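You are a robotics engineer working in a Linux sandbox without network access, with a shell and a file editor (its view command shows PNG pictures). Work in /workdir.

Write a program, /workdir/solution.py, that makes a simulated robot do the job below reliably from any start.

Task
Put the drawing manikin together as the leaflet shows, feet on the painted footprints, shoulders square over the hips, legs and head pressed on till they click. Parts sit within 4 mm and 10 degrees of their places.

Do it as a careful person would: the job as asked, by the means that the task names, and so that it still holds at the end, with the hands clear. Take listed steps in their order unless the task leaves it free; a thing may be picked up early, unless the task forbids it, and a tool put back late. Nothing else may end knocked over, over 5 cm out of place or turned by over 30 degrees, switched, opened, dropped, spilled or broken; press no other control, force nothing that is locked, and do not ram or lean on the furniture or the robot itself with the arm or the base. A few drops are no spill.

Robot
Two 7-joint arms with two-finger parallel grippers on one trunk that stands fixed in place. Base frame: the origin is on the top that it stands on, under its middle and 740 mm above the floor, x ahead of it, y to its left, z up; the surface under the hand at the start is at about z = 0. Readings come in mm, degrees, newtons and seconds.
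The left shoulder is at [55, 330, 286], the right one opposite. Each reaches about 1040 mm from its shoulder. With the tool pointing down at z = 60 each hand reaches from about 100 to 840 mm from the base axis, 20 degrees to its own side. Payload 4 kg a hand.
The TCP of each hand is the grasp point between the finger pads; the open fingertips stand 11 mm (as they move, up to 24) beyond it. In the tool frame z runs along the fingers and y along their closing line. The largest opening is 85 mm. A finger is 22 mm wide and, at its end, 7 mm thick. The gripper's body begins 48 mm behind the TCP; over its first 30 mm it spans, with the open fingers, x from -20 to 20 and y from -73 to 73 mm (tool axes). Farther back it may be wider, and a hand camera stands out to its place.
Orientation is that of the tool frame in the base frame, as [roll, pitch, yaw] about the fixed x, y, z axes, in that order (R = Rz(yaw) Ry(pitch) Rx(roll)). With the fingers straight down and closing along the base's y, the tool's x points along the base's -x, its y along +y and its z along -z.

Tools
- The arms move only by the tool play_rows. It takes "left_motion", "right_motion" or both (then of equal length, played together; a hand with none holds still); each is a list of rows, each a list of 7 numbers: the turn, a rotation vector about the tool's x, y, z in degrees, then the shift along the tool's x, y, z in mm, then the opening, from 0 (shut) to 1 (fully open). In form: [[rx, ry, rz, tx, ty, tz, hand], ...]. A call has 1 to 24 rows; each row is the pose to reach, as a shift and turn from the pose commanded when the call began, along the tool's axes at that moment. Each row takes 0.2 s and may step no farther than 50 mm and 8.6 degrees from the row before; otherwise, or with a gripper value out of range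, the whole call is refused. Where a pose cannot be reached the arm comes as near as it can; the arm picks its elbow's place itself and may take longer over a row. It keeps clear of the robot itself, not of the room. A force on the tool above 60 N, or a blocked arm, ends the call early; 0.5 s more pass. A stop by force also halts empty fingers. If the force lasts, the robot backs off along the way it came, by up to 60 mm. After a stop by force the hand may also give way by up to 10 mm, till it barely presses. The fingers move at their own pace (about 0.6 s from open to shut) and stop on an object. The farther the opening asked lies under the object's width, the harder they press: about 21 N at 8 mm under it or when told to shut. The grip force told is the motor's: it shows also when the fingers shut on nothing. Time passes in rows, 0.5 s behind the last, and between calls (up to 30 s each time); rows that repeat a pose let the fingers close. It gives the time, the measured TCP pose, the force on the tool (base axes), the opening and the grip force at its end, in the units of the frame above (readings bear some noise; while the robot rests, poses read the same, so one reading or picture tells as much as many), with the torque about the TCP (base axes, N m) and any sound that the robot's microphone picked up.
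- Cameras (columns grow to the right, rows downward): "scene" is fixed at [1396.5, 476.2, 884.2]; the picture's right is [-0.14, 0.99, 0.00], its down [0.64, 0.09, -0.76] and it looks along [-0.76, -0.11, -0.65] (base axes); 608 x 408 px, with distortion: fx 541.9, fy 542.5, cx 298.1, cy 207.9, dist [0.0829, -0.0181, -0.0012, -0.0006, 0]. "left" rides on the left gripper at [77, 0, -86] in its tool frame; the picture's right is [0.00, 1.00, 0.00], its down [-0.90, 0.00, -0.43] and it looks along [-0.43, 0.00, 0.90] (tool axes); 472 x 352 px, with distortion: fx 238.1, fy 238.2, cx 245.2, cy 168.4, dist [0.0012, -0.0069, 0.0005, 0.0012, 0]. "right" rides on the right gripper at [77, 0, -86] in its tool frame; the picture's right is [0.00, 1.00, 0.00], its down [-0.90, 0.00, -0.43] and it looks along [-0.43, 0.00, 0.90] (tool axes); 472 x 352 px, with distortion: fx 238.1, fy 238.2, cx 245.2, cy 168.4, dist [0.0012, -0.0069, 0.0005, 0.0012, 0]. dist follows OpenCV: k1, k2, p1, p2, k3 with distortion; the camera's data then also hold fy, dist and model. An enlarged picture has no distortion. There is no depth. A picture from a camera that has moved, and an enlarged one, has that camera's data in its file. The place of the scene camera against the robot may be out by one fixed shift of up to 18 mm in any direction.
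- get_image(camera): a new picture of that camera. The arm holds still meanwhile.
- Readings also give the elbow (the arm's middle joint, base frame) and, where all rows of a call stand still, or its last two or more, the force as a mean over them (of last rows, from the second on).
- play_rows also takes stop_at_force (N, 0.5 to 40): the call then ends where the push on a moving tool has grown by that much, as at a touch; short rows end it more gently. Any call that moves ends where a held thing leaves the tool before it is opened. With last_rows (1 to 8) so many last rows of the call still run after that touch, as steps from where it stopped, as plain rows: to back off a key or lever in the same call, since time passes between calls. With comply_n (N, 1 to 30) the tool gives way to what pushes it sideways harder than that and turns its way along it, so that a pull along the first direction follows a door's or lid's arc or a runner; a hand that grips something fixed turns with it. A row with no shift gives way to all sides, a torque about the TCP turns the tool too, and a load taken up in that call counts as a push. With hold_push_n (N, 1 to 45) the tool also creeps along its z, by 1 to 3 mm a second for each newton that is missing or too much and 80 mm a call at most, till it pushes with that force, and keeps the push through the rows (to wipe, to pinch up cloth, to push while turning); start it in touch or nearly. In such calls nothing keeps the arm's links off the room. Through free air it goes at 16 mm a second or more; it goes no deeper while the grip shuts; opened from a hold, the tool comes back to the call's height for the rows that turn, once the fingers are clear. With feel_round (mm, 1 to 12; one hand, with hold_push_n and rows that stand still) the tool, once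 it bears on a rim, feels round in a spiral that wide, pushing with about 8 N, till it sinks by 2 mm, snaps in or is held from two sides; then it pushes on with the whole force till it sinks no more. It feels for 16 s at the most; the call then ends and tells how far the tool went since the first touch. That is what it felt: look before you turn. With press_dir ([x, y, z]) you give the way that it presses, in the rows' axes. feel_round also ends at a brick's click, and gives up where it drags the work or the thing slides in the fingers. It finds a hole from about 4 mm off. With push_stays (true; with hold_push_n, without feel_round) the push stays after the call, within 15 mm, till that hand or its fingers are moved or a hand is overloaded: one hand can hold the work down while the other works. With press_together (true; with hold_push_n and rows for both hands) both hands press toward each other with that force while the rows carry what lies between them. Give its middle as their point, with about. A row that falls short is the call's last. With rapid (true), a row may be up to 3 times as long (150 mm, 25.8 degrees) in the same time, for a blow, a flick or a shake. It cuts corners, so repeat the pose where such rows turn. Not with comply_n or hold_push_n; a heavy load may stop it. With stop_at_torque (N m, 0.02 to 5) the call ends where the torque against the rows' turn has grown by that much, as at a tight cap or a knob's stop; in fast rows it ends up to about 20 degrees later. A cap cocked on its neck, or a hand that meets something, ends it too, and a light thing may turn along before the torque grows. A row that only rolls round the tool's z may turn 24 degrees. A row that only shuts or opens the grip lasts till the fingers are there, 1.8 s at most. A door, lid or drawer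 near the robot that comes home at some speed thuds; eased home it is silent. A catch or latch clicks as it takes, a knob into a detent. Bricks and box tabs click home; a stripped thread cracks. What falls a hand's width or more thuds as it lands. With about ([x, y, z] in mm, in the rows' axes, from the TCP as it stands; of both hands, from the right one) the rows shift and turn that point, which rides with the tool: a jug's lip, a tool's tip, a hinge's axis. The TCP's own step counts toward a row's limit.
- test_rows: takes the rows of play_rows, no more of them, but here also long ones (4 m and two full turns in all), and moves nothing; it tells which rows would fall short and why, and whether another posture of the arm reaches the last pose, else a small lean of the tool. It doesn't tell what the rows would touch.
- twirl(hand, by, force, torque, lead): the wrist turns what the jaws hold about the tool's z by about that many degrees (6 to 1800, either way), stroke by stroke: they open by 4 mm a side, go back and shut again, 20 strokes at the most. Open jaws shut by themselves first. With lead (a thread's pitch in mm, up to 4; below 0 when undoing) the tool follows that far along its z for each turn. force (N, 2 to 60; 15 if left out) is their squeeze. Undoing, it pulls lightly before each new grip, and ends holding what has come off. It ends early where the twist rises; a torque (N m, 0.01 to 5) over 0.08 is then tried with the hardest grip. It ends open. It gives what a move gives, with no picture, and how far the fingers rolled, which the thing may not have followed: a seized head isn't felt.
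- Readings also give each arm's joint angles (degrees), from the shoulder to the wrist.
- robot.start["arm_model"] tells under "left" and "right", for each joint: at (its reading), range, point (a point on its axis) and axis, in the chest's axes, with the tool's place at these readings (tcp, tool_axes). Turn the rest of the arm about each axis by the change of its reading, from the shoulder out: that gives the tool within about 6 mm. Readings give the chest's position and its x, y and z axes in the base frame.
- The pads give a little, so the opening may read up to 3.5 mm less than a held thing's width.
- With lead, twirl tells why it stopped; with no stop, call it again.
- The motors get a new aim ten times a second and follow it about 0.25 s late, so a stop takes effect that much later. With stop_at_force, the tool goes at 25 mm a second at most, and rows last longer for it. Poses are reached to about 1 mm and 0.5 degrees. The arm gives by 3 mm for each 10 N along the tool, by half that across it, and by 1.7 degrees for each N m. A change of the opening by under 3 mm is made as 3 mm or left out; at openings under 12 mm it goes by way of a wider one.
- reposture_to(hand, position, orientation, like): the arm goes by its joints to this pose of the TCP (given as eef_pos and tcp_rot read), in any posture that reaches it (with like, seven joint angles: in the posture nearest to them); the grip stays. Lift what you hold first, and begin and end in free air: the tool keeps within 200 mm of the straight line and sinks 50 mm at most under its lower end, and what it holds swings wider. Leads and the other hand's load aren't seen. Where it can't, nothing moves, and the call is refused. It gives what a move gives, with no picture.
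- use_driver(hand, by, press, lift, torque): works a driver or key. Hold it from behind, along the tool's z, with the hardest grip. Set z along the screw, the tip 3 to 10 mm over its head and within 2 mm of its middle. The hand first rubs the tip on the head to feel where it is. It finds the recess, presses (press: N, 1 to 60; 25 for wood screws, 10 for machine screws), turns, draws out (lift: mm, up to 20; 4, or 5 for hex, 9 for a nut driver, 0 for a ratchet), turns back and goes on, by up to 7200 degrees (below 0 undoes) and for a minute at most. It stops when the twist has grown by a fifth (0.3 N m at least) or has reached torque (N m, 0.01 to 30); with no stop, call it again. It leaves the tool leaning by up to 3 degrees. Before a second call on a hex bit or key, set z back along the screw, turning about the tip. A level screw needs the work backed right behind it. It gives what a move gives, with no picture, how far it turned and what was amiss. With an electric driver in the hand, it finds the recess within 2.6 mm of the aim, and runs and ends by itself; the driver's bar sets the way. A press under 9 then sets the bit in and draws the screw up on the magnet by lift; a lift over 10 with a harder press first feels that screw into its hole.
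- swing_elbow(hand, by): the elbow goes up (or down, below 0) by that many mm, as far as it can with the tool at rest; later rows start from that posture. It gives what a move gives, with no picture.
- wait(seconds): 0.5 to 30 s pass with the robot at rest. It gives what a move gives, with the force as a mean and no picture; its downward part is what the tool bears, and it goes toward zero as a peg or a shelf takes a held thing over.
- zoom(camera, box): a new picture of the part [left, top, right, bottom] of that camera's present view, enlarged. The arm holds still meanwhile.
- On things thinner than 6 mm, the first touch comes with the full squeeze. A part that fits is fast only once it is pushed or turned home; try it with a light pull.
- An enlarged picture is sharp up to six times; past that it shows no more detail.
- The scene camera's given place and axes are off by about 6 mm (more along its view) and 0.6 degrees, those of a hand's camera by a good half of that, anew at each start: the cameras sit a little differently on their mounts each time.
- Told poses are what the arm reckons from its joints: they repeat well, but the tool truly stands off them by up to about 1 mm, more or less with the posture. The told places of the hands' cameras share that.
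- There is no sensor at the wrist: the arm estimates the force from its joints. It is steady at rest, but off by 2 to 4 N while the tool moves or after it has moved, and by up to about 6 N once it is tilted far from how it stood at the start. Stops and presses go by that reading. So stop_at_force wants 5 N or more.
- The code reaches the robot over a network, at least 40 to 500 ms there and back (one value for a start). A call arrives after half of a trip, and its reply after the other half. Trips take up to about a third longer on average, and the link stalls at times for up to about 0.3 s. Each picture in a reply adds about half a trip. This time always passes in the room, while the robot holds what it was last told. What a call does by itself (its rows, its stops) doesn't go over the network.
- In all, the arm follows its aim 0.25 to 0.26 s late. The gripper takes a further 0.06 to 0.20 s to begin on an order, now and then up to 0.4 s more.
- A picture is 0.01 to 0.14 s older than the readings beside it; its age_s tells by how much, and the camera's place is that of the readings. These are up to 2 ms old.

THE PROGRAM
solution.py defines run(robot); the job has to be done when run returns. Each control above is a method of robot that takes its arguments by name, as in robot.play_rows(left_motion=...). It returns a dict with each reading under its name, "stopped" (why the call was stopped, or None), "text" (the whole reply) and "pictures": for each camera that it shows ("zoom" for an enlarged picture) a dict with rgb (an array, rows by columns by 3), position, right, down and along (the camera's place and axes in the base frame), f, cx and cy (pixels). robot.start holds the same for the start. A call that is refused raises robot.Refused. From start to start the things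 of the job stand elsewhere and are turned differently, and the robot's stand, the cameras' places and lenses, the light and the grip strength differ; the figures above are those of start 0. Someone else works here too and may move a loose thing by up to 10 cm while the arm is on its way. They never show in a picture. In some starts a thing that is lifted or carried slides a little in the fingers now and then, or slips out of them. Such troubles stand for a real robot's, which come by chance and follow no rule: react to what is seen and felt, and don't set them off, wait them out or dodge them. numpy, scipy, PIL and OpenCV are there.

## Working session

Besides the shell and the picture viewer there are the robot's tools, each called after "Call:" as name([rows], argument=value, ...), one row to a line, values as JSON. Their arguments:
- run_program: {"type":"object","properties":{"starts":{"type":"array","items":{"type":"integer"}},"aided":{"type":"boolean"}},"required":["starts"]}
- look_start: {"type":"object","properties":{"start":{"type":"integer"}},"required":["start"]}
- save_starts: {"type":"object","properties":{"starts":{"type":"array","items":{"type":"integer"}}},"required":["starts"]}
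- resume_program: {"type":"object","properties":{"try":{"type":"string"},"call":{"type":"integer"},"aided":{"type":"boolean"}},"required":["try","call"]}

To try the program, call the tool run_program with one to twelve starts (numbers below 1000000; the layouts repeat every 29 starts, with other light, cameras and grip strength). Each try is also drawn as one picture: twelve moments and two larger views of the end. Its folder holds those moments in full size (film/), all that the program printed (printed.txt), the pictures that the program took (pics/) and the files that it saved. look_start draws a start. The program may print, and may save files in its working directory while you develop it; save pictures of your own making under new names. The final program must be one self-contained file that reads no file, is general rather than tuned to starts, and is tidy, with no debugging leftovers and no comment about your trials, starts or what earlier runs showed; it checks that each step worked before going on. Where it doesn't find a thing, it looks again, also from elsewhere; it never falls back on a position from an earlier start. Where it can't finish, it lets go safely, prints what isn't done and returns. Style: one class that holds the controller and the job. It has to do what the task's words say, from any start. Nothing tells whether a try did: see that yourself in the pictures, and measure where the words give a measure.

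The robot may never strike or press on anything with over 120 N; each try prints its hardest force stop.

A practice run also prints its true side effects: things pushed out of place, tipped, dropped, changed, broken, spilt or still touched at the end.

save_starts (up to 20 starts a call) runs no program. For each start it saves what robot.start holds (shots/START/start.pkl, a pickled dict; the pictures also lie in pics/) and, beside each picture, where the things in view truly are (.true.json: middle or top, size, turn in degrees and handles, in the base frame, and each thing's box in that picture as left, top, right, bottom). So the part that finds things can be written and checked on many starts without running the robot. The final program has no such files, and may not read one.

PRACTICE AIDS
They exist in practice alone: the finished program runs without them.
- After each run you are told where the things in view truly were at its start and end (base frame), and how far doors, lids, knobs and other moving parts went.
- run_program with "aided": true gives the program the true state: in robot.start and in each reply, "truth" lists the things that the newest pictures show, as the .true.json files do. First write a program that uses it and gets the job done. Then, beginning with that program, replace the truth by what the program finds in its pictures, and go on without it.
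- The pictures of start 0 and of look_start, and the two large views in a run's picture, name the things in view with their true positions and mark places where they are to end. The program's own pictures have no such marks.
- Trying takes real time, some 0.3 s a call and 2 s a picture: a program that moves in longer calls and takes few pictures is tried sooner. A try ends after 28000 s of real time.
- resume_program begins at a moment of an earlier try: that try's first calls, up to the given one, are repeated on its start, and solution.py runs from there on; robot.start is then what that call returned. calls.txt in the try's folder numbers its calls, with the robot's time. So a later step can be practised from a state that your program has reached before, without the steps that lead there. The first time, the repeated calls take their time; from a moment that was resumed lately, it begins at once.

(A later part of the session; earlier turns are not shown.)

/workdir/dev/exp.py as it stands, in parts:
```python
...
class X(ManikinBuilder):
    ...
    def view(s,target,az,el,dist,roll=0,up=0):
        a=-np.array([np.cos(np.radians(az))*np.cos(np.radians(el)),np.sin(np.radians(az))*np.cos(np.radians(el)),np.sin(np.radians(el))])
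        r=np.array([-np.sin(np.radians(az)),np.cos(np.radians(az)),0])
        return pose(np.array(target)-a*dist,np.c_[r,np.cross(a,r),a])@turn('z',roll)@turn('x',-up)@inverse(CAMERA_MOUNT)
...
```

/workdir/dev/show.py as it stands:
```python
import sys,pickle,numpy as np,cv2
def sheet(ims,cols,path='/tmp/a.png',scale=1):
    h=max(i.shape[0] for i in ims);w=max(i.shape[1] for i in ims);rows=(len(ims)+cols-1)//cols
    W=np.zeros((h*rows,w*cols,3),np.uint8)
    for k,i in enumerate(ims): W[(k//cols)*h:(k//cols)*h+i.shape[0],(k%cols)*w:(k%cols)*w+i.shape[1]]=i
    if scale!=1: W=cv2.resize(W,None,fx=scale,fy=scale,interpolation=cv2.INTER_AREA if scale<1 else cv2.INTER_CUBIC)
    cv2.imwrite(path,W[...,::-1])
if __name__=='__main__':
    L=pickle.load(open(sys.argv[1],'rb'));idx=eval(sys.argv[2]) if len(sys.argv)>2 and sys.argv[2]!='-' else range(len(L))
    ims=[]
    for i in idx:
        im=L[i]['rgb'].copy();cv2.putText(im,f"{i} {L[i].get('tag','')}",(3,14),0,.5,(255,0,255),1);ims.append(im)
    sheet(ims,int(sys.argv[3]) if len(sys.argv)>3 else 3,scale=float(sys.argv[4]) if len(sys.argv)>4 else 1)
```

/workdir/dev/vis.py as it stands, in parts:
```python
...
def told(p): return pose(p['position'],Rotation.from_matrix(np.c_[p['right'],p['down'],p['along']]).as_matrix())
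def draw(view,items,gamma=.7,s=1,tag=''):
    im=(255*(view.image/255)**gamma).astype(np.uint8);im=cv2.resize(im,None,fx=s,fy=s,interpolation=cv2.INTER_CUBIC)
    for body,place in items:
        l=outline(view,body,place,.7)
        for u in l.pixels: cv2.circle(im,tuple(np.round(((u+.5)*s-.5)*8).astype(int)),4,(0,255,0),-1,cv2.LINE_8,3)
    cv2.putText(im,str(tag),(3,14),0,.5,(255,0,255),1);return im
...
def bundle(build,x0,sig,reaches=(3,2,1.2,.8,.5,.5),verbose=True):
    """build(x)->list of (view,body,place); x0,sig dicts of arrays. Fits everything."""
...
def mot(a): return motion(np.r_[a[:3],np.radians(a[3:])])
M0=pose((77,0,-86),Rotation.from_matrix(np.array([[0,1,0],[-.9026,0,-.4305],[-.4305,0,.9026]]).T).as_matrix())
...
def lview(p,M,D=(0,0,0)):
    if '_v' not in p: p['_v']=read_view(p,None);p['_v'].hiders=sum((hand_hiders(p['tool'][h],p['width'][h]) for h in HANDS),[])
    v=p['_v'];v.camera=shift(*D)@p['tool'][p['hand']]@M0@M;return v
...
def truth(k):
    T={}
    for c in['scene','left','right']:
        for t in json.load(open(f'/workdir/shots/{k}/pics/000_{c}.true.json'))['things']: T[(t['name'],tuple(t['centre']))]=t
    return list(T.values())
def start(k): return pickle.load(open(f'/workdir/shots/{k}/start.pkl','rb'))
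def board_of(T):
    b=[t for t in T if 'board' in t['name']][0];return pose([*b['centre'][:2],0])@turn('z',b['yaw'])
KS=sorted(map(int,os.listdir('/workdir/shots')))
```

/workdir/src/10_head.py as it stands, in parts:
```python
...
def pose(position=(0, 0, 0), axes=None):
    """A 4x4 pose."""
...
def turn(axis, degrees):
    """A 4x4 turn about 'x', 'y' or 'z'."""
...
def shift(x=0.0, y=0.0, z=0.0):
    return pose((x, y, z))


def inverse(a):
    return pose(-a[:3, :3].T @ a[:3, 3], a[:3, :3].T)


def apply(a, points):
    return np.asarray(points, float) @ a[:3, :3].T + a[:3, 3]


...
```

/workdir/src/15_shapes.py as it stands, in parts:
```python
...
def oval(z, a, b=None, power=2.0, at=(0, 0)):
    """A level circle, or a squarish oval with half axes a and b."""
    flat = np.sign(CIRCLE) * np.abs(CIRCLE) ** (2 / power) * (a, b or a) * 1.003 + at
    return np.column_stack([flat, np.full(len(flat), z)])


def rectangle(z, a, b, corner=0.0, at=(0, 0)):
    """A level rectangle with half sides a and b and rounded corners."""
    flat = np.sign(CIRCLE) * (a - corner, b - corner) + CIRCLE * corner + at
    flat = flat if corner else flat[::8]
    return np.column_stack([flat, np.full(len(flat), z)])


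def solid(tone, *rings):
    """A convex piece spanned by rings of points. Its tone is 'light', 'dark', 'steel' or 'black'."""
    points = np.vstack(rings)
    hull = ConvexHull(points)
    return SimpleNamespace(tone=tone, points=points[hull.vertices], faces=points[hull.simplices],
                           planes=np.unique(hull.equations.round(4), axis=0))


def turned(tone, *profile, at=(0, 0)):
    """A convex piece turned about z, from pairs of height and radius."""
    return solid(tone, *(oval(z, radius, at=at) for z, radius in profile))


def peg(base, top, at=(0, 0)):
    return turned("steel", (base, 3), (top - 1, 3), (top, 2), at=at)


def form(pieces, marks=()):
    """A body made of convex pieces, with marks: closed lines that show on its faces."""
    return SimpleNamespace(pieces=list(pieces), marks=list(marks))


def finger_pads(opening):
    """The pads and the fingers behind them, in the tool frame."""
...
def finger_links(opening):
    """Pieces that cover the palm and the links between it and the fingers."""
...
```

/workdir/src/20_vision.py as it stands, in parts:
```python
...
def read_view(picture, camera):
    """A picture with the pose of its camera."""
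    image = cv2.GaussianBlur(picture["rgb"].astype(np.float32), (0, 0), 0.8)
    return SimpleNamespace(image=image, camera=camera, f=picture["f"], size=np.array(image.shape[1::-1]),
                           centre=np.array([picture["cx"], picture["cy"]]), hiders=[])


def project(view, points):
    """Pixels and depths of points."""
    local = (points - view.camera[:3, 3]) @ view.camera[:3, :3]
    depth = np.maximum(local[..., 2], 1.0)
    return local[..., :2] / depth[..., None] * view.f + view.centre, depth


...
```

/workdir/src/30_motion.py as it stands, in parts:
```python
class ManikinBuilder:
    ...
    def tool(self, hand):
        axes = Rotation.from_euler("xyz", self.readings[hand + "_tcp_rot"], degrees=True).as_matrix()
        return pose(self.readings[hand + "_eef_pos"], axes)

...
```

View /tmp/a.png

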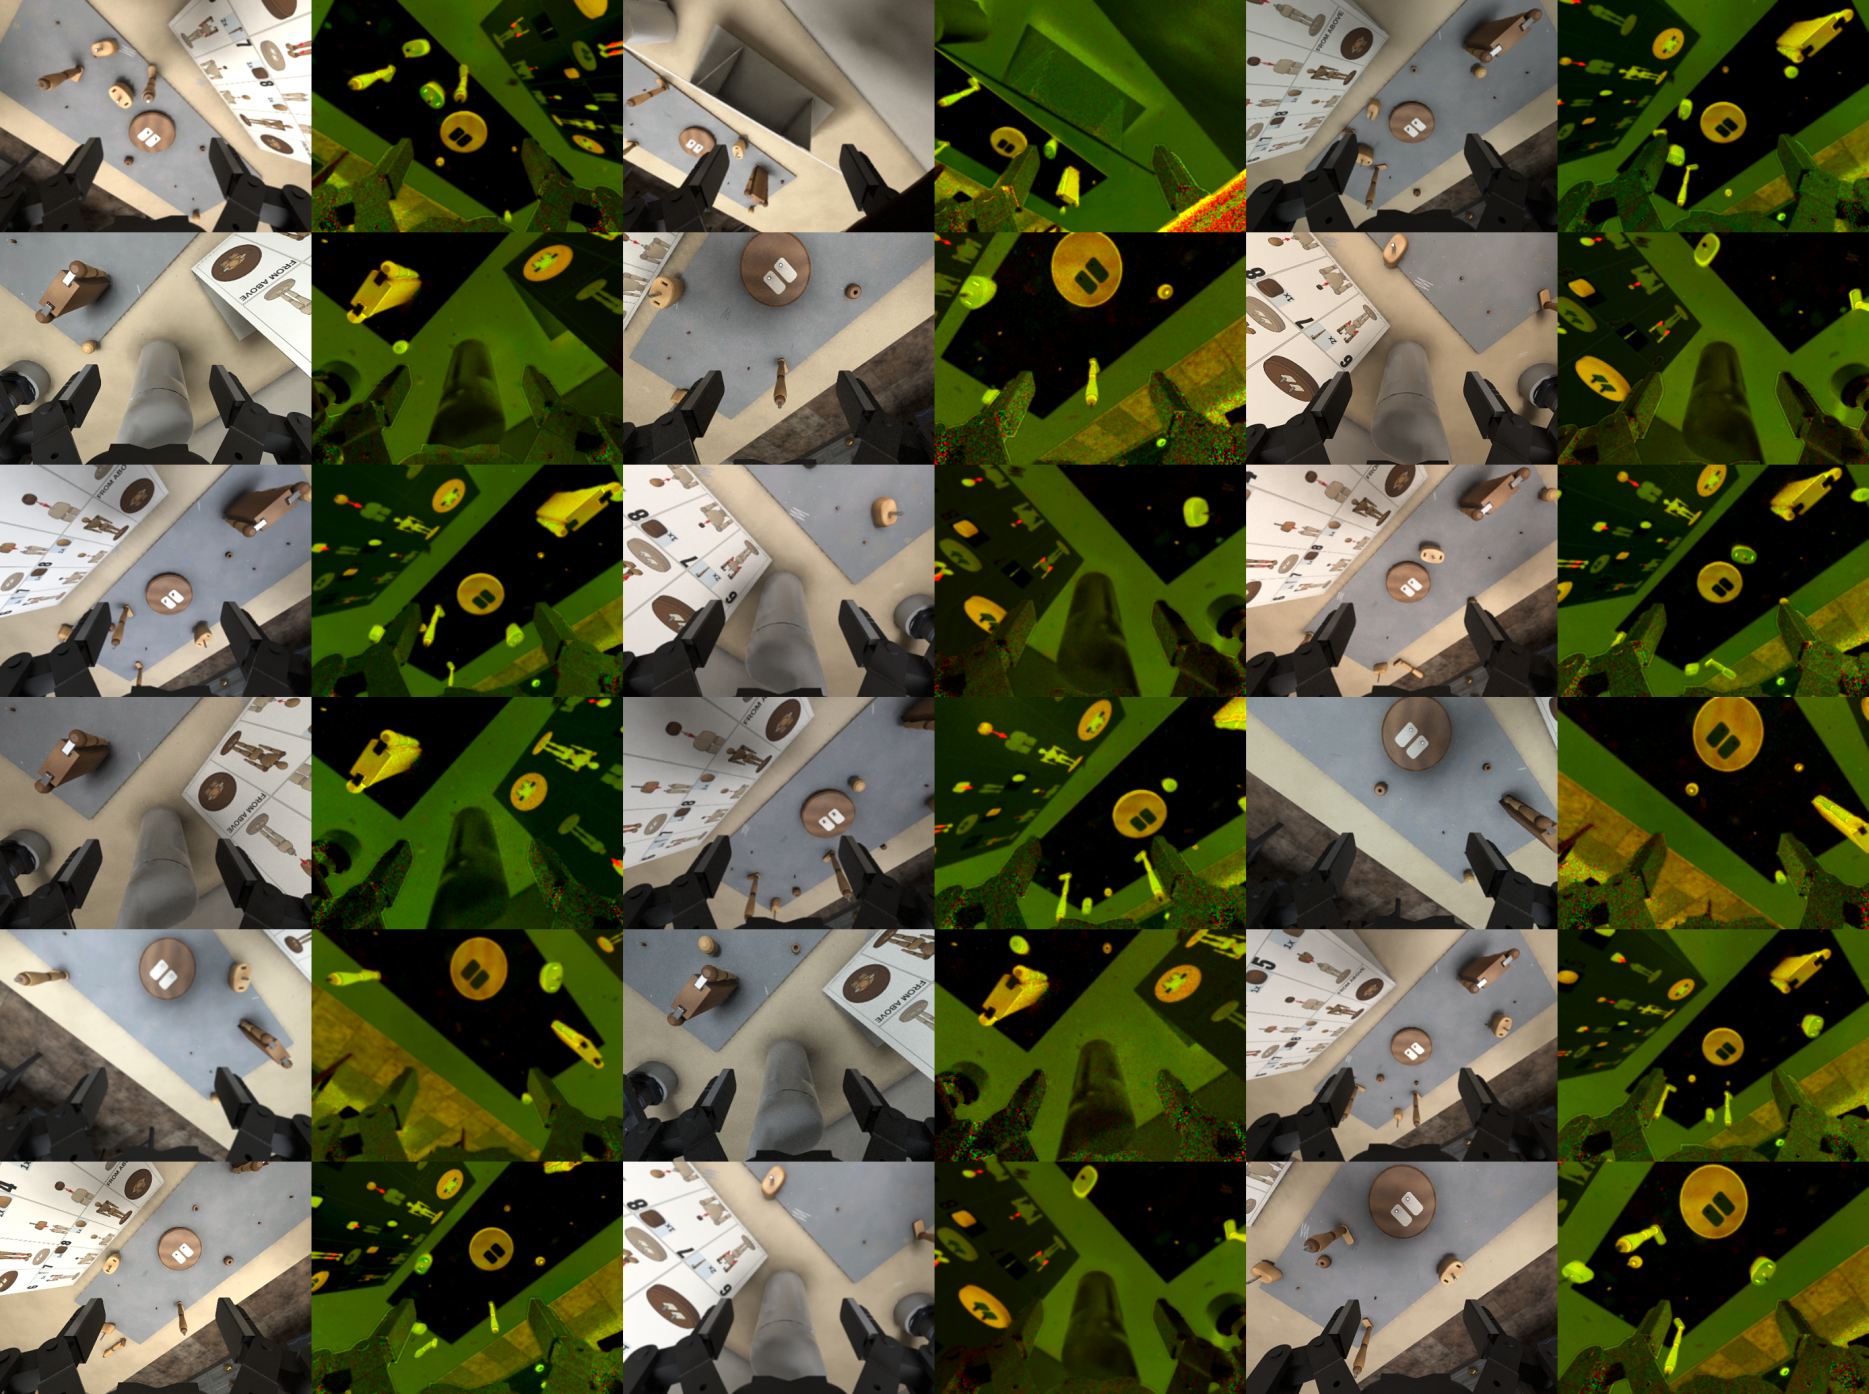

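```bash
cd /workdir; cat > /tmp/t.py <<'E'
import sys;sys.path.insert(0,'/workdir/dev')
from vis import *
def rack(x):
    a,b,H,c=x['rack'];s=x['slot']
    return form([solid('dark',rectangle(0,a,b,c),rectangle(H,a,b,c))],[rectangle(H+.03,s[1],s[2],at=(k*s[0],0)) for k in(-1,1)]+[rectangle(H+.03,a,b,c)])
def arm(x):
    o=x['o'];z=x['z'];at=(o,0)
    k=x['ball'];P=[turned('dark',(z[0],k[0]),(k[1],k[2]),(k[3],k[4]),(k[5],k[6]),(z[1],k[7]),at=at)]
    k=x['upper'];P.append(turned('light',(z[1],k[0]),(k[1],k[2]),(z[2],k[3]),at=at))
    k=x['elbow'];P.append(turned('dark',(z[2],k[0]),(k[1],k[2]),(k[3],k[2]),(z[3],k[0]),at=at))
    k=x['fore'];P.append(turned('light',(z[3],k[0]),(k[1],k[2]),(z[4],k[3]),at=at))
    k=x['hand'];P.append(solid('light',oval(z[4],k[0],k[1],at=at),oval(k[2],k[3],k[4],at=at),oval(k[5],k[6],k[7],at=at),oval(z[5],k[8],k[9],at=at)))
    k=x['hook'];P.append(solid('steel',*(rectangle(h,(o+k[0])/2,k[1],at=((o-k[0])/2,0)) for h in (0,k[2]))))
    P.append(solid('steel',*(rectangle(h,k[0],k[1]) for h in (-10,0))))
    return form(P)
x0=dict(rack=[27.5,14,125,.8],slot=[20,2.8,5.8],o=18,z=[5.5,-13,-47,-55,-91,-113],ball=[4.5,1,8.3,-4,9.5,-9,8.8,7],upper=[7.6,-25,7.8,5.8],elbow=[4.5,-49.5,6,-52.5],fore=[6,-66,6.4,4.2],hand=[2.8,3.5,-99,4,6,-106,3.5,5.5,1.8,2.5],hook=[1.2,4,2.5],G=np.zeros((2,6)),A=np.array([[20,0,0,0,3,0]]*2,float))
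sig={k:1 for k in x0};sig['G']=[2,2,2,.3,.3,.5];sig['A']=[.5,.5,.01,.5,1,1];sig['rack']=[1,1,.01,.5]
x0['A'][:,4]=3
def build(x):
    R=[];a=arm(x);r=rack(x)
    for i in range(10,18):
        P=pose([217,-207,10])@turn('z',135)@mot(x['G'][int(i>13)]);v=lview(L9[i],ML9);A=[P@turn('z',180*j)@shift(0,0,125.3)@mot(x['A'][j]) for j in(0,1)]
        import copy
        w=copy.copy(v);w.hiders=v.hiders+[(a,Q,.2) for Q in A];R.append((w,r,P))
        w=copy.copy(v);w.hiders=v.hiders+[(r,P,0)];R+=[(w,a,Q) for Q in A]
    return R
x=bundle(build,x0,sig,(3,3,2.5,2,1.5,1.2,.8,.5,.5)) if len(sys.argv)>1 else x0
R=build(x);ims=[]
for i in range(8):
    ims.append(np.maximum.reduce([draw(v,[(b,P)],.6) for v,b,P in R[3*i:3*i+3]]))
sheet(ims,4)
E
time python3 /tmp/t.py 1
```

```text
median miss per view [ 0.1   0.38  0.19  0.03 -1.    0.12  0.06 -1.    0.08  0.02 -1.    0.09  0.18  0.14  0.17  0.05 -1.    0.07  0.01 -1.    0.07  0.05 -1.    0.04]
rack [27.27, 12.72, 125.0, 0.49]   +- 0.19
slot [19.47, 3.17, 5.05]   +- 0.07
o 18.09   +- 0.09
z [5.87, -11.79, -48.37, -57.09, -90.22, -113.68]   +- 0.37
ball [3.42, -1.99, 10.61, -4.34, 10.88, -9.67, 9.82, 7.62]   +- 0.46
upper [8.92, -26.07, 9.15, 6.75]   +- 0.36
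elbow [3.02, -50.72, 6.82, -54.34]   +- 0.26
fore [6.64, -66.99, 7.08, 4.32]   +- 0.33
hand [2.49, 3.4, -98.22, 3.95, 6.16, -107.57, 3.62, 5.72, 2.02, 2.98]   +- 0.94
hook [1.98, 3.61, 3.16]   +- 0.07
G [[0.41, -1.36, 0.7, 0.6, 0.07, 1.23], [-0.52, -3.11, 4.78, 0.33, -0.05, 0.21]]   +- 0.64
A [[19.64, 0.36, -0.0, -0.12, 2.71, 0.68], [20.56, -0.47, -0.0, -0.1, 2.15, -1.0]]   +- 0.46
real	0m10.374s
user	0m11.372s
sys	0m0.091s
```

View /tmp/a.png

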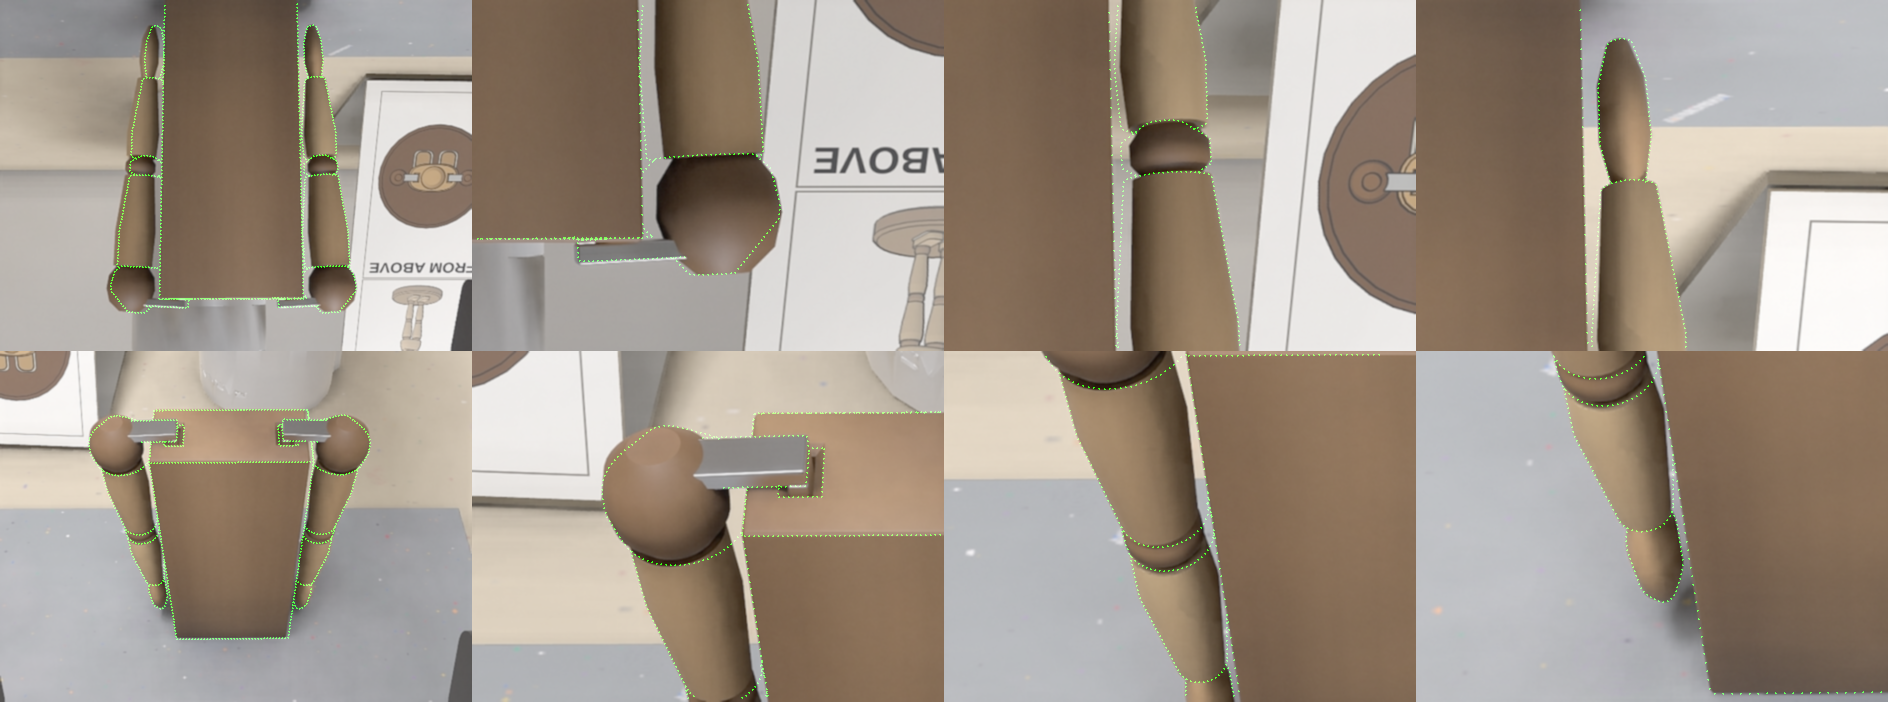

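```bash
cd /workdir; cat >> src/15_shapes.py <<'E'


def lofted(power, *profile):
    """A piece of light wood with a squarish oval section, from triples of height and half axes."""
    return solid("light", *(oval(z, a, b, power) for z, a, b in profile))


def mirrored(height, *profile):
    return profile + tuple((height - z, radius) for z, radius in profile)


# Each shape's origin is where it is seated; z is up and a standing figure faces -y.
SHAPES = {
    "plinth": form(
        [turned("dark", (0, 62), (16, 62), (20, 57.8)), peg(20, 32, (-14, 0)), peg(20, 32, (14, 0))],
        [rectangle(20.05, 10.8, 20.25, 6, (x, -12)) for x in (-14, 14)]),
    "rack": form([solid("dark", rectangle(0, 27.3, 12.7, 0.5), rectangle(125, 27.3, 12.7, 0.5))]),
    "leg": form([
        solid("light", *(rectangle(z, 8.5 - d, 20 - d, 5.6 - d, (0, -11))
                         for z, d in ((0, 1), (1, 0), (7.4, 0), (9, 1.4)))),
        turned("dark", (9, 6.8), (12.8, 7.4), (17.9, 6)),
        turned("light", (17.9, 5.8), (40, 8), (51.6, 8.8), (64.2, 7.7)),
        turned("dark", (64.2, 5.8), (67.2, 7.8), (71.2, 7.8), (74.2, 5.8)),
        turned("light", (74.2, 8), (94.8, 10.3), (112.3, 11.2), (120.7, 10.3)),
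        turned("dark", (120.7, 10), (125.4, 8.7), (128.7, 7.3)), peg(128.7, 139)]),
    "hips": form([lofted(2.7, (0, 25, 14.6), (4, 27, 16), (16, 25.9, 15.2), (29, 22, 13), (31.5, 20, 12)),
                  peg(31.5, 62)]),
    "ball": form([turned("dark", *mirrored(20, (0, 9.5), (3.4, 12.1), (6.7, 13.4), (9.8, 13.75)))]),
    "chest": form([lofted(2.65, (0, 15.4, 10.5), (2.5, 18.5, 12), (21.7, 25.2, 15.6), (35, 28, 16.9),
                          (48.5, 28.5, 16.8), (51.6, 26.5, 16)), peg(51.6, 73)]),
    "arm": form([
        turned("dark", (5.8, 4), (2, 7.6), (-1.5, 9.2), (-4.5, 9.5), (-8, 9.2), (-12, 7), at=(19, 0)),
        turned("light", (-12, 7.6), (-26, 7.9), (-48.4, 5.9), at=(19, 0)),
        turned("dark", (-48.4, 4.3), (-50.7, 6), (-54.3, 6), (-56.6, 4.3), at=(19, 0)),
        turned("light", (-56.6, 6), (-67, 6.5), (-90.2, 4.2), at=(19, 0)),
        solid("light", *(oval(z, a, b, at=(19, 0)) for z, a, b in
                         ((-90.2, 2.5, 3.4), (-98.2, 4, 6.2), (-107.5, 3.6, 5.7), (-113, 2, 3)))),
        solid("steel", *(rectangle(z, 9.5, 3.6, at=(8, 0)) for z in (0, 3))),
        solid("steel", *(rectangle(z, 1.5, 3.6) for z in (-10, 0)))]),
    "neck": form([turned("dark", *mirrored(12, (0, 6.5), (1, 7.5)))]),
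    "head": form([turned("light", (0, 6.8), (4, 9.6), (11, 12.3), (19.5, 13.5), (23.5, 13.3), (28.5, 12.1),
                         (33.7, 8.9), (36.4, 4))]),
}
E
cat >> dev/vis.py <<'E'
def kind_of(t): return t['name'].split()[-1]
def true_pose(t):
    """only right for upright things"""
    k=kind_of(t);P=pose([*t['centre'][:2],t['foot_top_z'][0]])@turn('z',t['yaw'])
    if k=='leg': P=P@shift(0,9.9,0)
    if k=='arm': P=pose([*t['centre'][:2],135.3])@turn('z',t['yaw'])@shift(-11,0,0)@turn('y',3)
    return P
def mask_of(view,body,place,tones=None):
    m=np.zeros(view.image.shape[:2],np.uint8)
    for p in body.pieces:
        if tones and p.tone not in tones: continue
        u=project(view,apply(place,p.points))[0]
        if np.abs(u).max()<5000: cv2.fillConvexPoly(m,np.round(cv2.convexHull(u.astype(np.float32))*8).astype(np.int32),1,cv2.LINE_8,3)
    return m
def finger_mount(p,w):
    v=read_view(p,M0);v.hiders=[];P=fit([v],finger_pads(w),np.eye(4),M0,(4,4,4,.01,.01,.01),(8,6,5,4,3,2,1.2,.8,.5));return inverse(P)@M0
E
cat > /tmp/t.py <<'E'
import sys;sys.path.insert(0,'/workdir/dev')
from vis import *
D={}
for k in KS:
    s=start(k);T=truth(k);B=board_of(T);h='left' if B[1,3]>0 else 'right';p=s['pictures'][h];tool=told(p)@inverse(M0)
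    M=finger_mount(p,85.2);v=read_view(p,tool@M)
    er=lambda m,n=3:cv2.erode(m,np.ones((n,n)))>0
    hid=cv2.dilate(mask_of(v,finger_pads(85),tool)|mask_of(v,finger_links(85),tool),np.ones((9,9)))
    things=[(kind_of(t),true_pose(t)) for t in T if kind_of(t) in SHAPES and t['tilt']<5]
    allm=cv2.dilate(np.maximum.reduce([mask_of(v,SHAPES[n],P) for n,P in things]),np.ones((9,9)))
    board=mask_of(v,form([solid('x',rectangle(9,375,145),rectangle(10,375,145))]),B)&~allm&~hid&1
    table=mask_of(v,form([solid('x',rectangle(0,400,35,at=(0,-195)),rectangle(.1,400,35,at=(0,-195))),solid('x',rectangle(0,300,10,at=(0,170)),rectangle(.1,300,10,at=(0,170)))]),B)&~allm&~hid&1
    steel=cv2.dilate(np.maximum.reduce([mask_of(v,SHAPES[n],P,['steel']) for n,P in things]),np.ones((3,3)))
    light=np.maximum.reduce([mask_of(v,SHAPES[n],P,['light']) for n,P in things if n in('hips','chest','head')]+[0*hid])&~hid&~steel&1
    dark=np.maximum.reduce([mask_of(v,SHAPES[n],P,['dark']) for n,P in things if n in('rack','plinth','ball')]+[0*hid])&~hid&~steel&1
    P=[P for n,P in things if n=='plinth'][0];dark&=~mask_of(v,form([solid('x',rectangle(20,30,30,at=(0,-12)),rectangle(21,30,30,at=(0,-12)))]),P)&1
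    D[k]={n:v.image[er(m)] for n,m in dict(board=board,table=table,light=light,dark=dark).items()}
pickle.dump(D,open('/tmp/col.pkl','wb'))
for k,d in D.items():
    if len(d['board'])<100: continue
    ref=np.median(np.log(d['board']+4),0);o=f'{k:6d} {np.exp(ref).round()} '
    for n in('board','table','light','dark'):
        if len(d[n])<30: o+=' '*30;continue
        c=np.log(d[n]+4)-ref;rg=c[:,0]-c[:,1];gb=c[:,1]-c[:,2];q=(50,98) if n in('board','table') else (5,50)
        o+=f"{n[0]} rg%5.2f%5.2f gb%5.2f%5.2f | "%(*np.percentile(rg,q),*np.percentile(gb,q))
    print(o)
E
time python3 /tmp/t.py
```

```text
Traceback (most recent call last):
  File "/tmp/t.py", line 16, in <module>
    P=[P for n,P in things if n=='plinth'][0];dark&=~mask_of(v,form([solid('x',rectangle(20,30,30,at=(0,-12)),rectangle(21,30,30,at=(0,-12)))]),P)&1
      ~~~~~~~~~~~~~~~~~~~~~~~~~~~~~~~~~~~~^^^
IndexError: list index out of range

real	0m2.289s
user	0m2.123s
sys	0m0.216s
```

```bash
cd /workdir; sed -i "s/P=\[P for n,P in things if n=='plinth'\]\[0\];/P=B@shift(0,30,10);/" /tmp/t.py; python3 /tmp/t.py
```

```text
     0 [165. 165. 164.] b rg-0.00 0.02 gb-0.00 0.03 | t rg 0.10 0.11 gb 0.17 0.20 | l rg 0.07 0.20 gb 0.12 0.29 | d rg 0.04 0.24 gb 0.03 0.22 | 
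     1 [193. 203. 218.] b rg 0.00 0.02 gb-0.00 0.02 | t rg 0.05 0.10 gb 0.11 0.17 | l rg 0.06 0.24 gb 0.17 0.36 | d rg 0.17 0.25 gb 0.14 0.25 | 
     2 [152. 154. 159.] b rg 0.00 0.03 gb-0.00 0.02 | t rg 0.10 0.11 gb 0.17 0.19 | l rg 0.11 0.24 gb 0.13 0.35 | d rg 0.21 0.24 gb 0.16 0.21 | 
     3 [179. 179. 178.] b rg 0.00 0.34 gb-0.00 0.38 | t rg 0.07 0.09 gb 0.15 0.17 | l rg 0.07 0.17 gb 0.17 0.31 | d rg 0.14 0.24 gb 0.11 0.24 | 
     4 [141. 137. 130.] b rg 0.01 0.05 gb 0.01 0.09 | t rg 0.04 0.06 gb 0.08 0.10 |                               d rg-0.00 0.19 gb-0.02 0.14 | 
     5 [149. 152. 150.] b rg 0.00 0.03 gb 0.00 0.03 | t rg 0.10 0.11 gb 0.17 0.21 | l rg 0.16 0.22 gb 0.22 0.33 | d rg 0.22 0.25 gb 0.18 0.23 | 
     6 [114. 117. 118.] b rg-0.01 0.29 gb-0.00 0.31 | t rg 0.10 0.11 gb 0.18 0.21 | l rg 0.17 0.24 gb 0.23 0.38 | d rg 0.19 0.25 gb 0.16 0.24 | 
     7 [150. 146. 147.] b rg 0.00 0.03 gb 0.00 0.02 | t rg 0.10 0.12 gb 0.17 0.21 | l rg 0.15 0.24 gb 0.22 0.38 | d rg 0.21 0.25 gb 0.17 0.22 | 
     8 [133. 144. 150.] b rg 0.00 0.31 gb-0.00 0.32 | t rg 0.11 0.13 gb 0.17 0.20 | l rg 0.07 0.23 gb 0.07 0.33 | d rg 0.10 0.25 gb 0.07 0.22 | 
     9 [150. 154. 154.] b rg-0.01 0.30 gb-0.00 0.33 | t rg 0.09 0.10 gb 0.16 0.17 | l rg 0.11 0.22 gb 0.19 0.36 |                               
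    10 [149. 147. 151.] b rg 0.00 0.03 gb-0.00 0.03 | t rg 0.09 0.22 gb 0.17 0.37 | l rg 0.04 0.24 gb 0.04 0.39 | d rg 0.22 0.26 gb 0.18 0.23 | 
    11 [133. 131. 129.] b rg 0.00 0.03 gb-0.00 0.02 | t rg 0.10 0.13 gb 0.18 0.20 | l rg 0.16 0.25 gb 0.19 0.38 | d rg 0.21 0.23 gb 0.18 0.21 | 
    12 [143. 145. 145.] b rg 0.00 0.03 gb 0.00 0.03 | t rg 0.10 0.12 gb 0.17 0.21 | l rg 0.00 0.24 gb 0.00 0.38 | d rg 0.16 0.26 gb 0.14 0.23 | 
    13 [130. 129. 127.] b rg-0.00 0.32 gb 0.00 0.36 | t rg 0.10 0.11 gb 0.17 0.20 | l rg 0.12 0.24 gb 0.12 0.36 | d rg 0.16 0.26 gb 0.13 0.24 | 
    14 [128. 129. 132.] b rg-0.00 0.33 gb-0.00 0.35 | t rg 0.10 0.12 gb 0.18 0.21 | l rg 0.18 0.24 gb 0.26 0.36 | d rg 0.21 0.26 gb 0.19 0.24 | 
    15 [141. 134. 129.] b rg-0.00 0.03 gb-0.00 0.03 | t rg 0.09 0.10 gb 0.16 0.18 | l rg 0.17 0.21 gb 0.25 0.28 |                               
    16 [154. 158. 162.] b rg-0.00 0.24 gb-0.00 0.24 | t rg 0.10 0.21 gb 0.17 0.29 | l rg 0.07 0.22 gb 0.08 0.33 | d rg 0.15 0.24 gb 0.12 0.22 | 
    17 [152. 148. 142.] b rg 0.00 0.03 gb 0.00 0.03 | t rg 0.09 0.12 gb 0.17 0.22 | l rg 0.10 0.18 gb 0.15 0.28 | d rg 0.15 0.25 gb 0.13 0.22 | 
    18 [144. 149. 159.] b rg-0.00 0.33 gb 0.00 0.36 | t rg 0.10 0.11 gb 0.18 0.20 | l rg 0.18 0.24 gb 0.26 0.36 | d rg 0.19 0.25 gb 0.15 0.23 | 
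    19 [126. 120. 119.] b rg-0.00 0.35 gb 0.00 0.41 | t rg 0.09 0.12 gb 0.17 0.20 | l rg 0.01 0.22 gb 0.02 0.35 | d rg 0.19 0.26 gb 0.16 0.24 | 
    20 [183. 185. 192.] b rg 0.00 0.03 gb-0.00 0.03 | t rg 0.09 0.19 gb 0.17 0.35 |                               d rg 0.20 0.24 gb 0.16 0.22 | 
    21 [153. 153. 156.] b rg-0.00 0.02 gb 0.00 0.03 | t rg 0.10 0.10 gb 0.17 0.18 | l rg 0.17 0.25 gb 0.22 0.37 |                               
    22 [147. 142. 140.] b rg 0.00 0.03 gb-0.00 0.02 | t rg 0.10 0.11 gb 0.17 0.19 | l rg 0.11 0.23 gb 0.13 0.34 | d rg 0.18 0.22 gb 0.15 0.20 | 
    23 [133. 132. 134.] b rg 0.00 0.03 gb-0.00 0.03 | t rg 0.10 0.10 gb 0.16 0.17 | l rg 0.10 0.21 gb 0.09 0.31 |                               
    24 [153. 146. 143.] b rg-0.01 0.24 gb-0.00 0.26 | t rg 0.09 0.11 gb 0.17 0.20 | l rg 0.09 0.19 gb 0.17 0.30 | d rg 0.21 0.23 gb 0.19 0.23 | 
    25 [141. 144. 149.] b rg-0.00 0.35 gb-0.00 0.41 | t rg 0.10 0.11 gb 0.17 0.20 | l rg 0.18 0.25 gb 0.24 0.38 | d rg 0.22 0.26 gb 0.19 0.25 | 
    26 [130. 120. 114.] b rg-0.00 0.03 gb 0.00 0.03 | t rg 0.10 0.11 gb 0.17 0.22 | l rg 0.16 0.24 gb 0.21 0.38 | d rg 0.23 0.26 gb 0.19 0.23 | 
    27 [115. 115. 116.] b rg-0.01 0.30 gb-0.00 0.33 | t rg 0.09 0.10 gb 0.16 0.17 |                                                             
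    28 [156. 162. 167.] b rg 0.00 0.03 gb-0.00 0.02 | t rg 0.10 0.11 gb 0.17 0.18 | l rg 0.11 0.24 gb 0.12 0.35 | d rg 0.19 0.22 gb 0.16 0.20 | 
    29 [156. 153. 153.] b rg 0.00 0.02 gb-0.00 0.02 | t rg 0.10 0.11 gb 0.17 0.19 | l rg 0.13 0.21 gb 0.22 0.31 | d rg 0.18 0.22 gb 0.14 0.20 | 
    30 [119. 123. 129.] b rg 0.00 0.30 gb 0.00 0.30 | t rg 0.11 0.13 gb 0.18 0.21 | l rg 0.16 0.25 gb 0.20 0.37 | d rg 0.22 0.26 gb 0.18 0.23 | 
    31 [145. 140. 137.] b rg 0.00 0.03 gb-0.00 0.03 | t rg 0.10 0.13 gb 0.17 0.21 | l rg 0.03 0.23 gb 0.03 0.34 | d rg 0.05 0.24 gb 0.04 0.21 | 
    39 [155. 161. 168.] b rg 0.00 0.32 gb-0.00 0.36 | t rg 0.10 0.14 gb 0.17 0.20 | l rg 0.22 0.25 gb 0.31 0.39 | d rg 0.13 0.25 gb 0.10 0.23 | 
    58 [140. 149. 154.] b rg 0.00 0.03 gb 0.00 0.02 | t rg 0.08 0.11 gb 0.17 0.19 | l rg 0.12 0.23 gb 0.21 0.35 | d rg 0.21 0.24 gb 0.17 0.21 | 
    59 [147. 140. 133.] b rg-0.00 0.02 gb-0.00 0.02 | t rg 0.10 0.11 gb 0.17 0.18 | l rg 0.05 0.23 gb 0.04 0.35 | d rg 0.12 0.24 gb 0.09 0.22 | 
    60 [124. 129. 131.] b rg 0.00 0.03 gb-0.00 0.03 | t rg 0.10 0.13 gb 0.17 0.21 | l rg 0.20 0.25 gb 0.29 0.38 | d rg 0.21 0.24 gb 0.18 0.22 | 
    61 [169. 179. 189.] b rg 0.00 0.02 gb 0.00 0.02 | t rg 0.09 0.11 gb 0.16 0.19 | l rg 0.12 0.23 gb 0.19 0.34 | d rg 0.15 0.24 gb 0.12 0.21 | 
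    62 [160. 161. 165.] b rg-0.00 0.02 gb-0.00 0.02 | t rg 0.10 0.11 gb 0.17 0.19 | l rg 0.17 0.24 gb 0.24 0.35 | d rg 0.20 0.22 gb 0.16 0.20 | 
    63 [154. 151. 148.] b rg-0.00 0.03 gb-0.00 0.03 | t rg 0.09 0.11 gb 0.17 0.20 | l rg 0.13 0.21 gb 0.23 0.32 | d rg 0.21 0.25 gb 0.18 0.22 | 
    64 [112. 120. 125.] b rg-0.00 0.29 gb 0.00 0.30 | t rg 0.10 0.12 gb 0.17 0.18 | l rg 0.15 0.24 gb 0.22 0.38 |                               
    65 [164. 161. 157.] b rg 0.00 0.04 gb-0.00 0.04 | t rg 0.10 0.12 gb 0.17 0.20 | l rg 0.03 0.22 gb 0.04 0.35 | d rg 0.08 0.25 gb 0.06 0.22 | 
    66 [159. 165. 167.] b rg 0.00 0.03 gb-0.00 0.03 | t rg 0.10 0.14 gb 0.17 0.20 | l rg 0.14 0.25 gb 0.22 0.40 | d rg 0.21 0.25 gb 0.18 0.22 | 
    67 [144. 144. 146.] b rg 0.00 0.25 gb-0.00 0.24 | t rg 0.10 0.12 gb 0.17 0.20 | l rg 0.17 0.24 gb 0.24 0.35 | d rg 0.19 0.25 gb 0.16 0.23 | 
    68 [150. 148. 144.] b rg 0.00 0.31 gb-0.00 0.34 | t rg 0.10 0.13 gb 0.17 0.21 | l rg 0.01 0.24 gb-0.00 0.36 | d rg 0.05 0.25 gb 0.05 0.24 | 
    69 [163. 161. 159.] b rg 0.00 0.03 gb-0.00 0.03 | t rg 0.10 0.12 gb 0.17 0.20 | l rg 0.08 0.21 gb 0.26 0.33 | d rg 0.23 0.26 gb 0.18 0.22 | 
    70 [170. 171. 169.] b rg 0.00 0.02 gb 0.00 0.02 | t rg 0.10 0.11 gb 0.17 0.19 | l rg 0.09 0.19 gb 0.27 0.33 | d rg 0.20 0.22 gb 0.18 0.21 | 
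    71 [149. 147. 141.] b rg 0.00 0.28 gb-0.00 0.30 | t rg 0.09 0.10 gb 0.16 0.17 |                                                             
    72 [154. 154. 151.] b rg-0.00 0.33 gb 0.00 0.38 | t rg 0.10 0.11 gb 0.17 0.21 | l rg 0.14 0.22 gb 0.25 0.36 | d rg 0.17 0.25 gb 0.15 0.24 | 
    73 [145. 148. 151.] b rg 0.00 0.03 gb-0.00 0.03 | t rg 0.10 0.10 gb 0.16 0.18 | l rg 0.17 0.21 gb 0.22 0.26 |                               
    74 [137. 139. 139.] b rg 0.00 0.03 gb-0.00 0.02 | t rg 0.10 0.25 gb 0.18 0.36 | l rg 0.12 0.24 gb 0.18 0.35 | d rg 0.10 0.24 gb 0.08 0.21 | 
    75 [120. 119. 120.] b rg 0.00 0.03 gb 0.00 0.03 | t rg 0.10 0.10 gb 0.17 0.19 | l rg 0.14 0.24 gb 0.16 0.35 |                               
    76 [139. 139. 141.] b rg 0.00 0.03 gb-0.00 0.03 | t rg 0.10 0.11 gb 0.17 0.20 | l rg 0.11 0.23 gb 0.19 0.35 | d rg 0.08 0.26 gb 0.07 0.22 | 
    77 [168. 169. 171.] b rg-0.00 0.24 gb-0.00 0.24 | t rg 0.10 0.11 gb 0.17 0.20 | l rg 0.09 0.20 gb 0.14 0.29 | d rg 0.13 0.24 gb 0.10 0.22 | 
  1000 [172. 172. 173.] b rg-0.00 0.25 gb 0.00 0.26 | t rg 0.07 0.09 gb 0.16 0.18 | l rg 0.14 0.24 gb 0.17 0.38 | d rg 0.14 0.26 gb 0.11 0.25 | 
500000 [164. 170. 174.] b rg-0.00 0.03 gb-0.00 0.03 | t rg 0.08 0.11 gb 0.15 0.18 | l rg 0.09 0.16 gb 0.16 0.30 | d rg 0.05 0.24 gb 0.03 0.21 | 
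```

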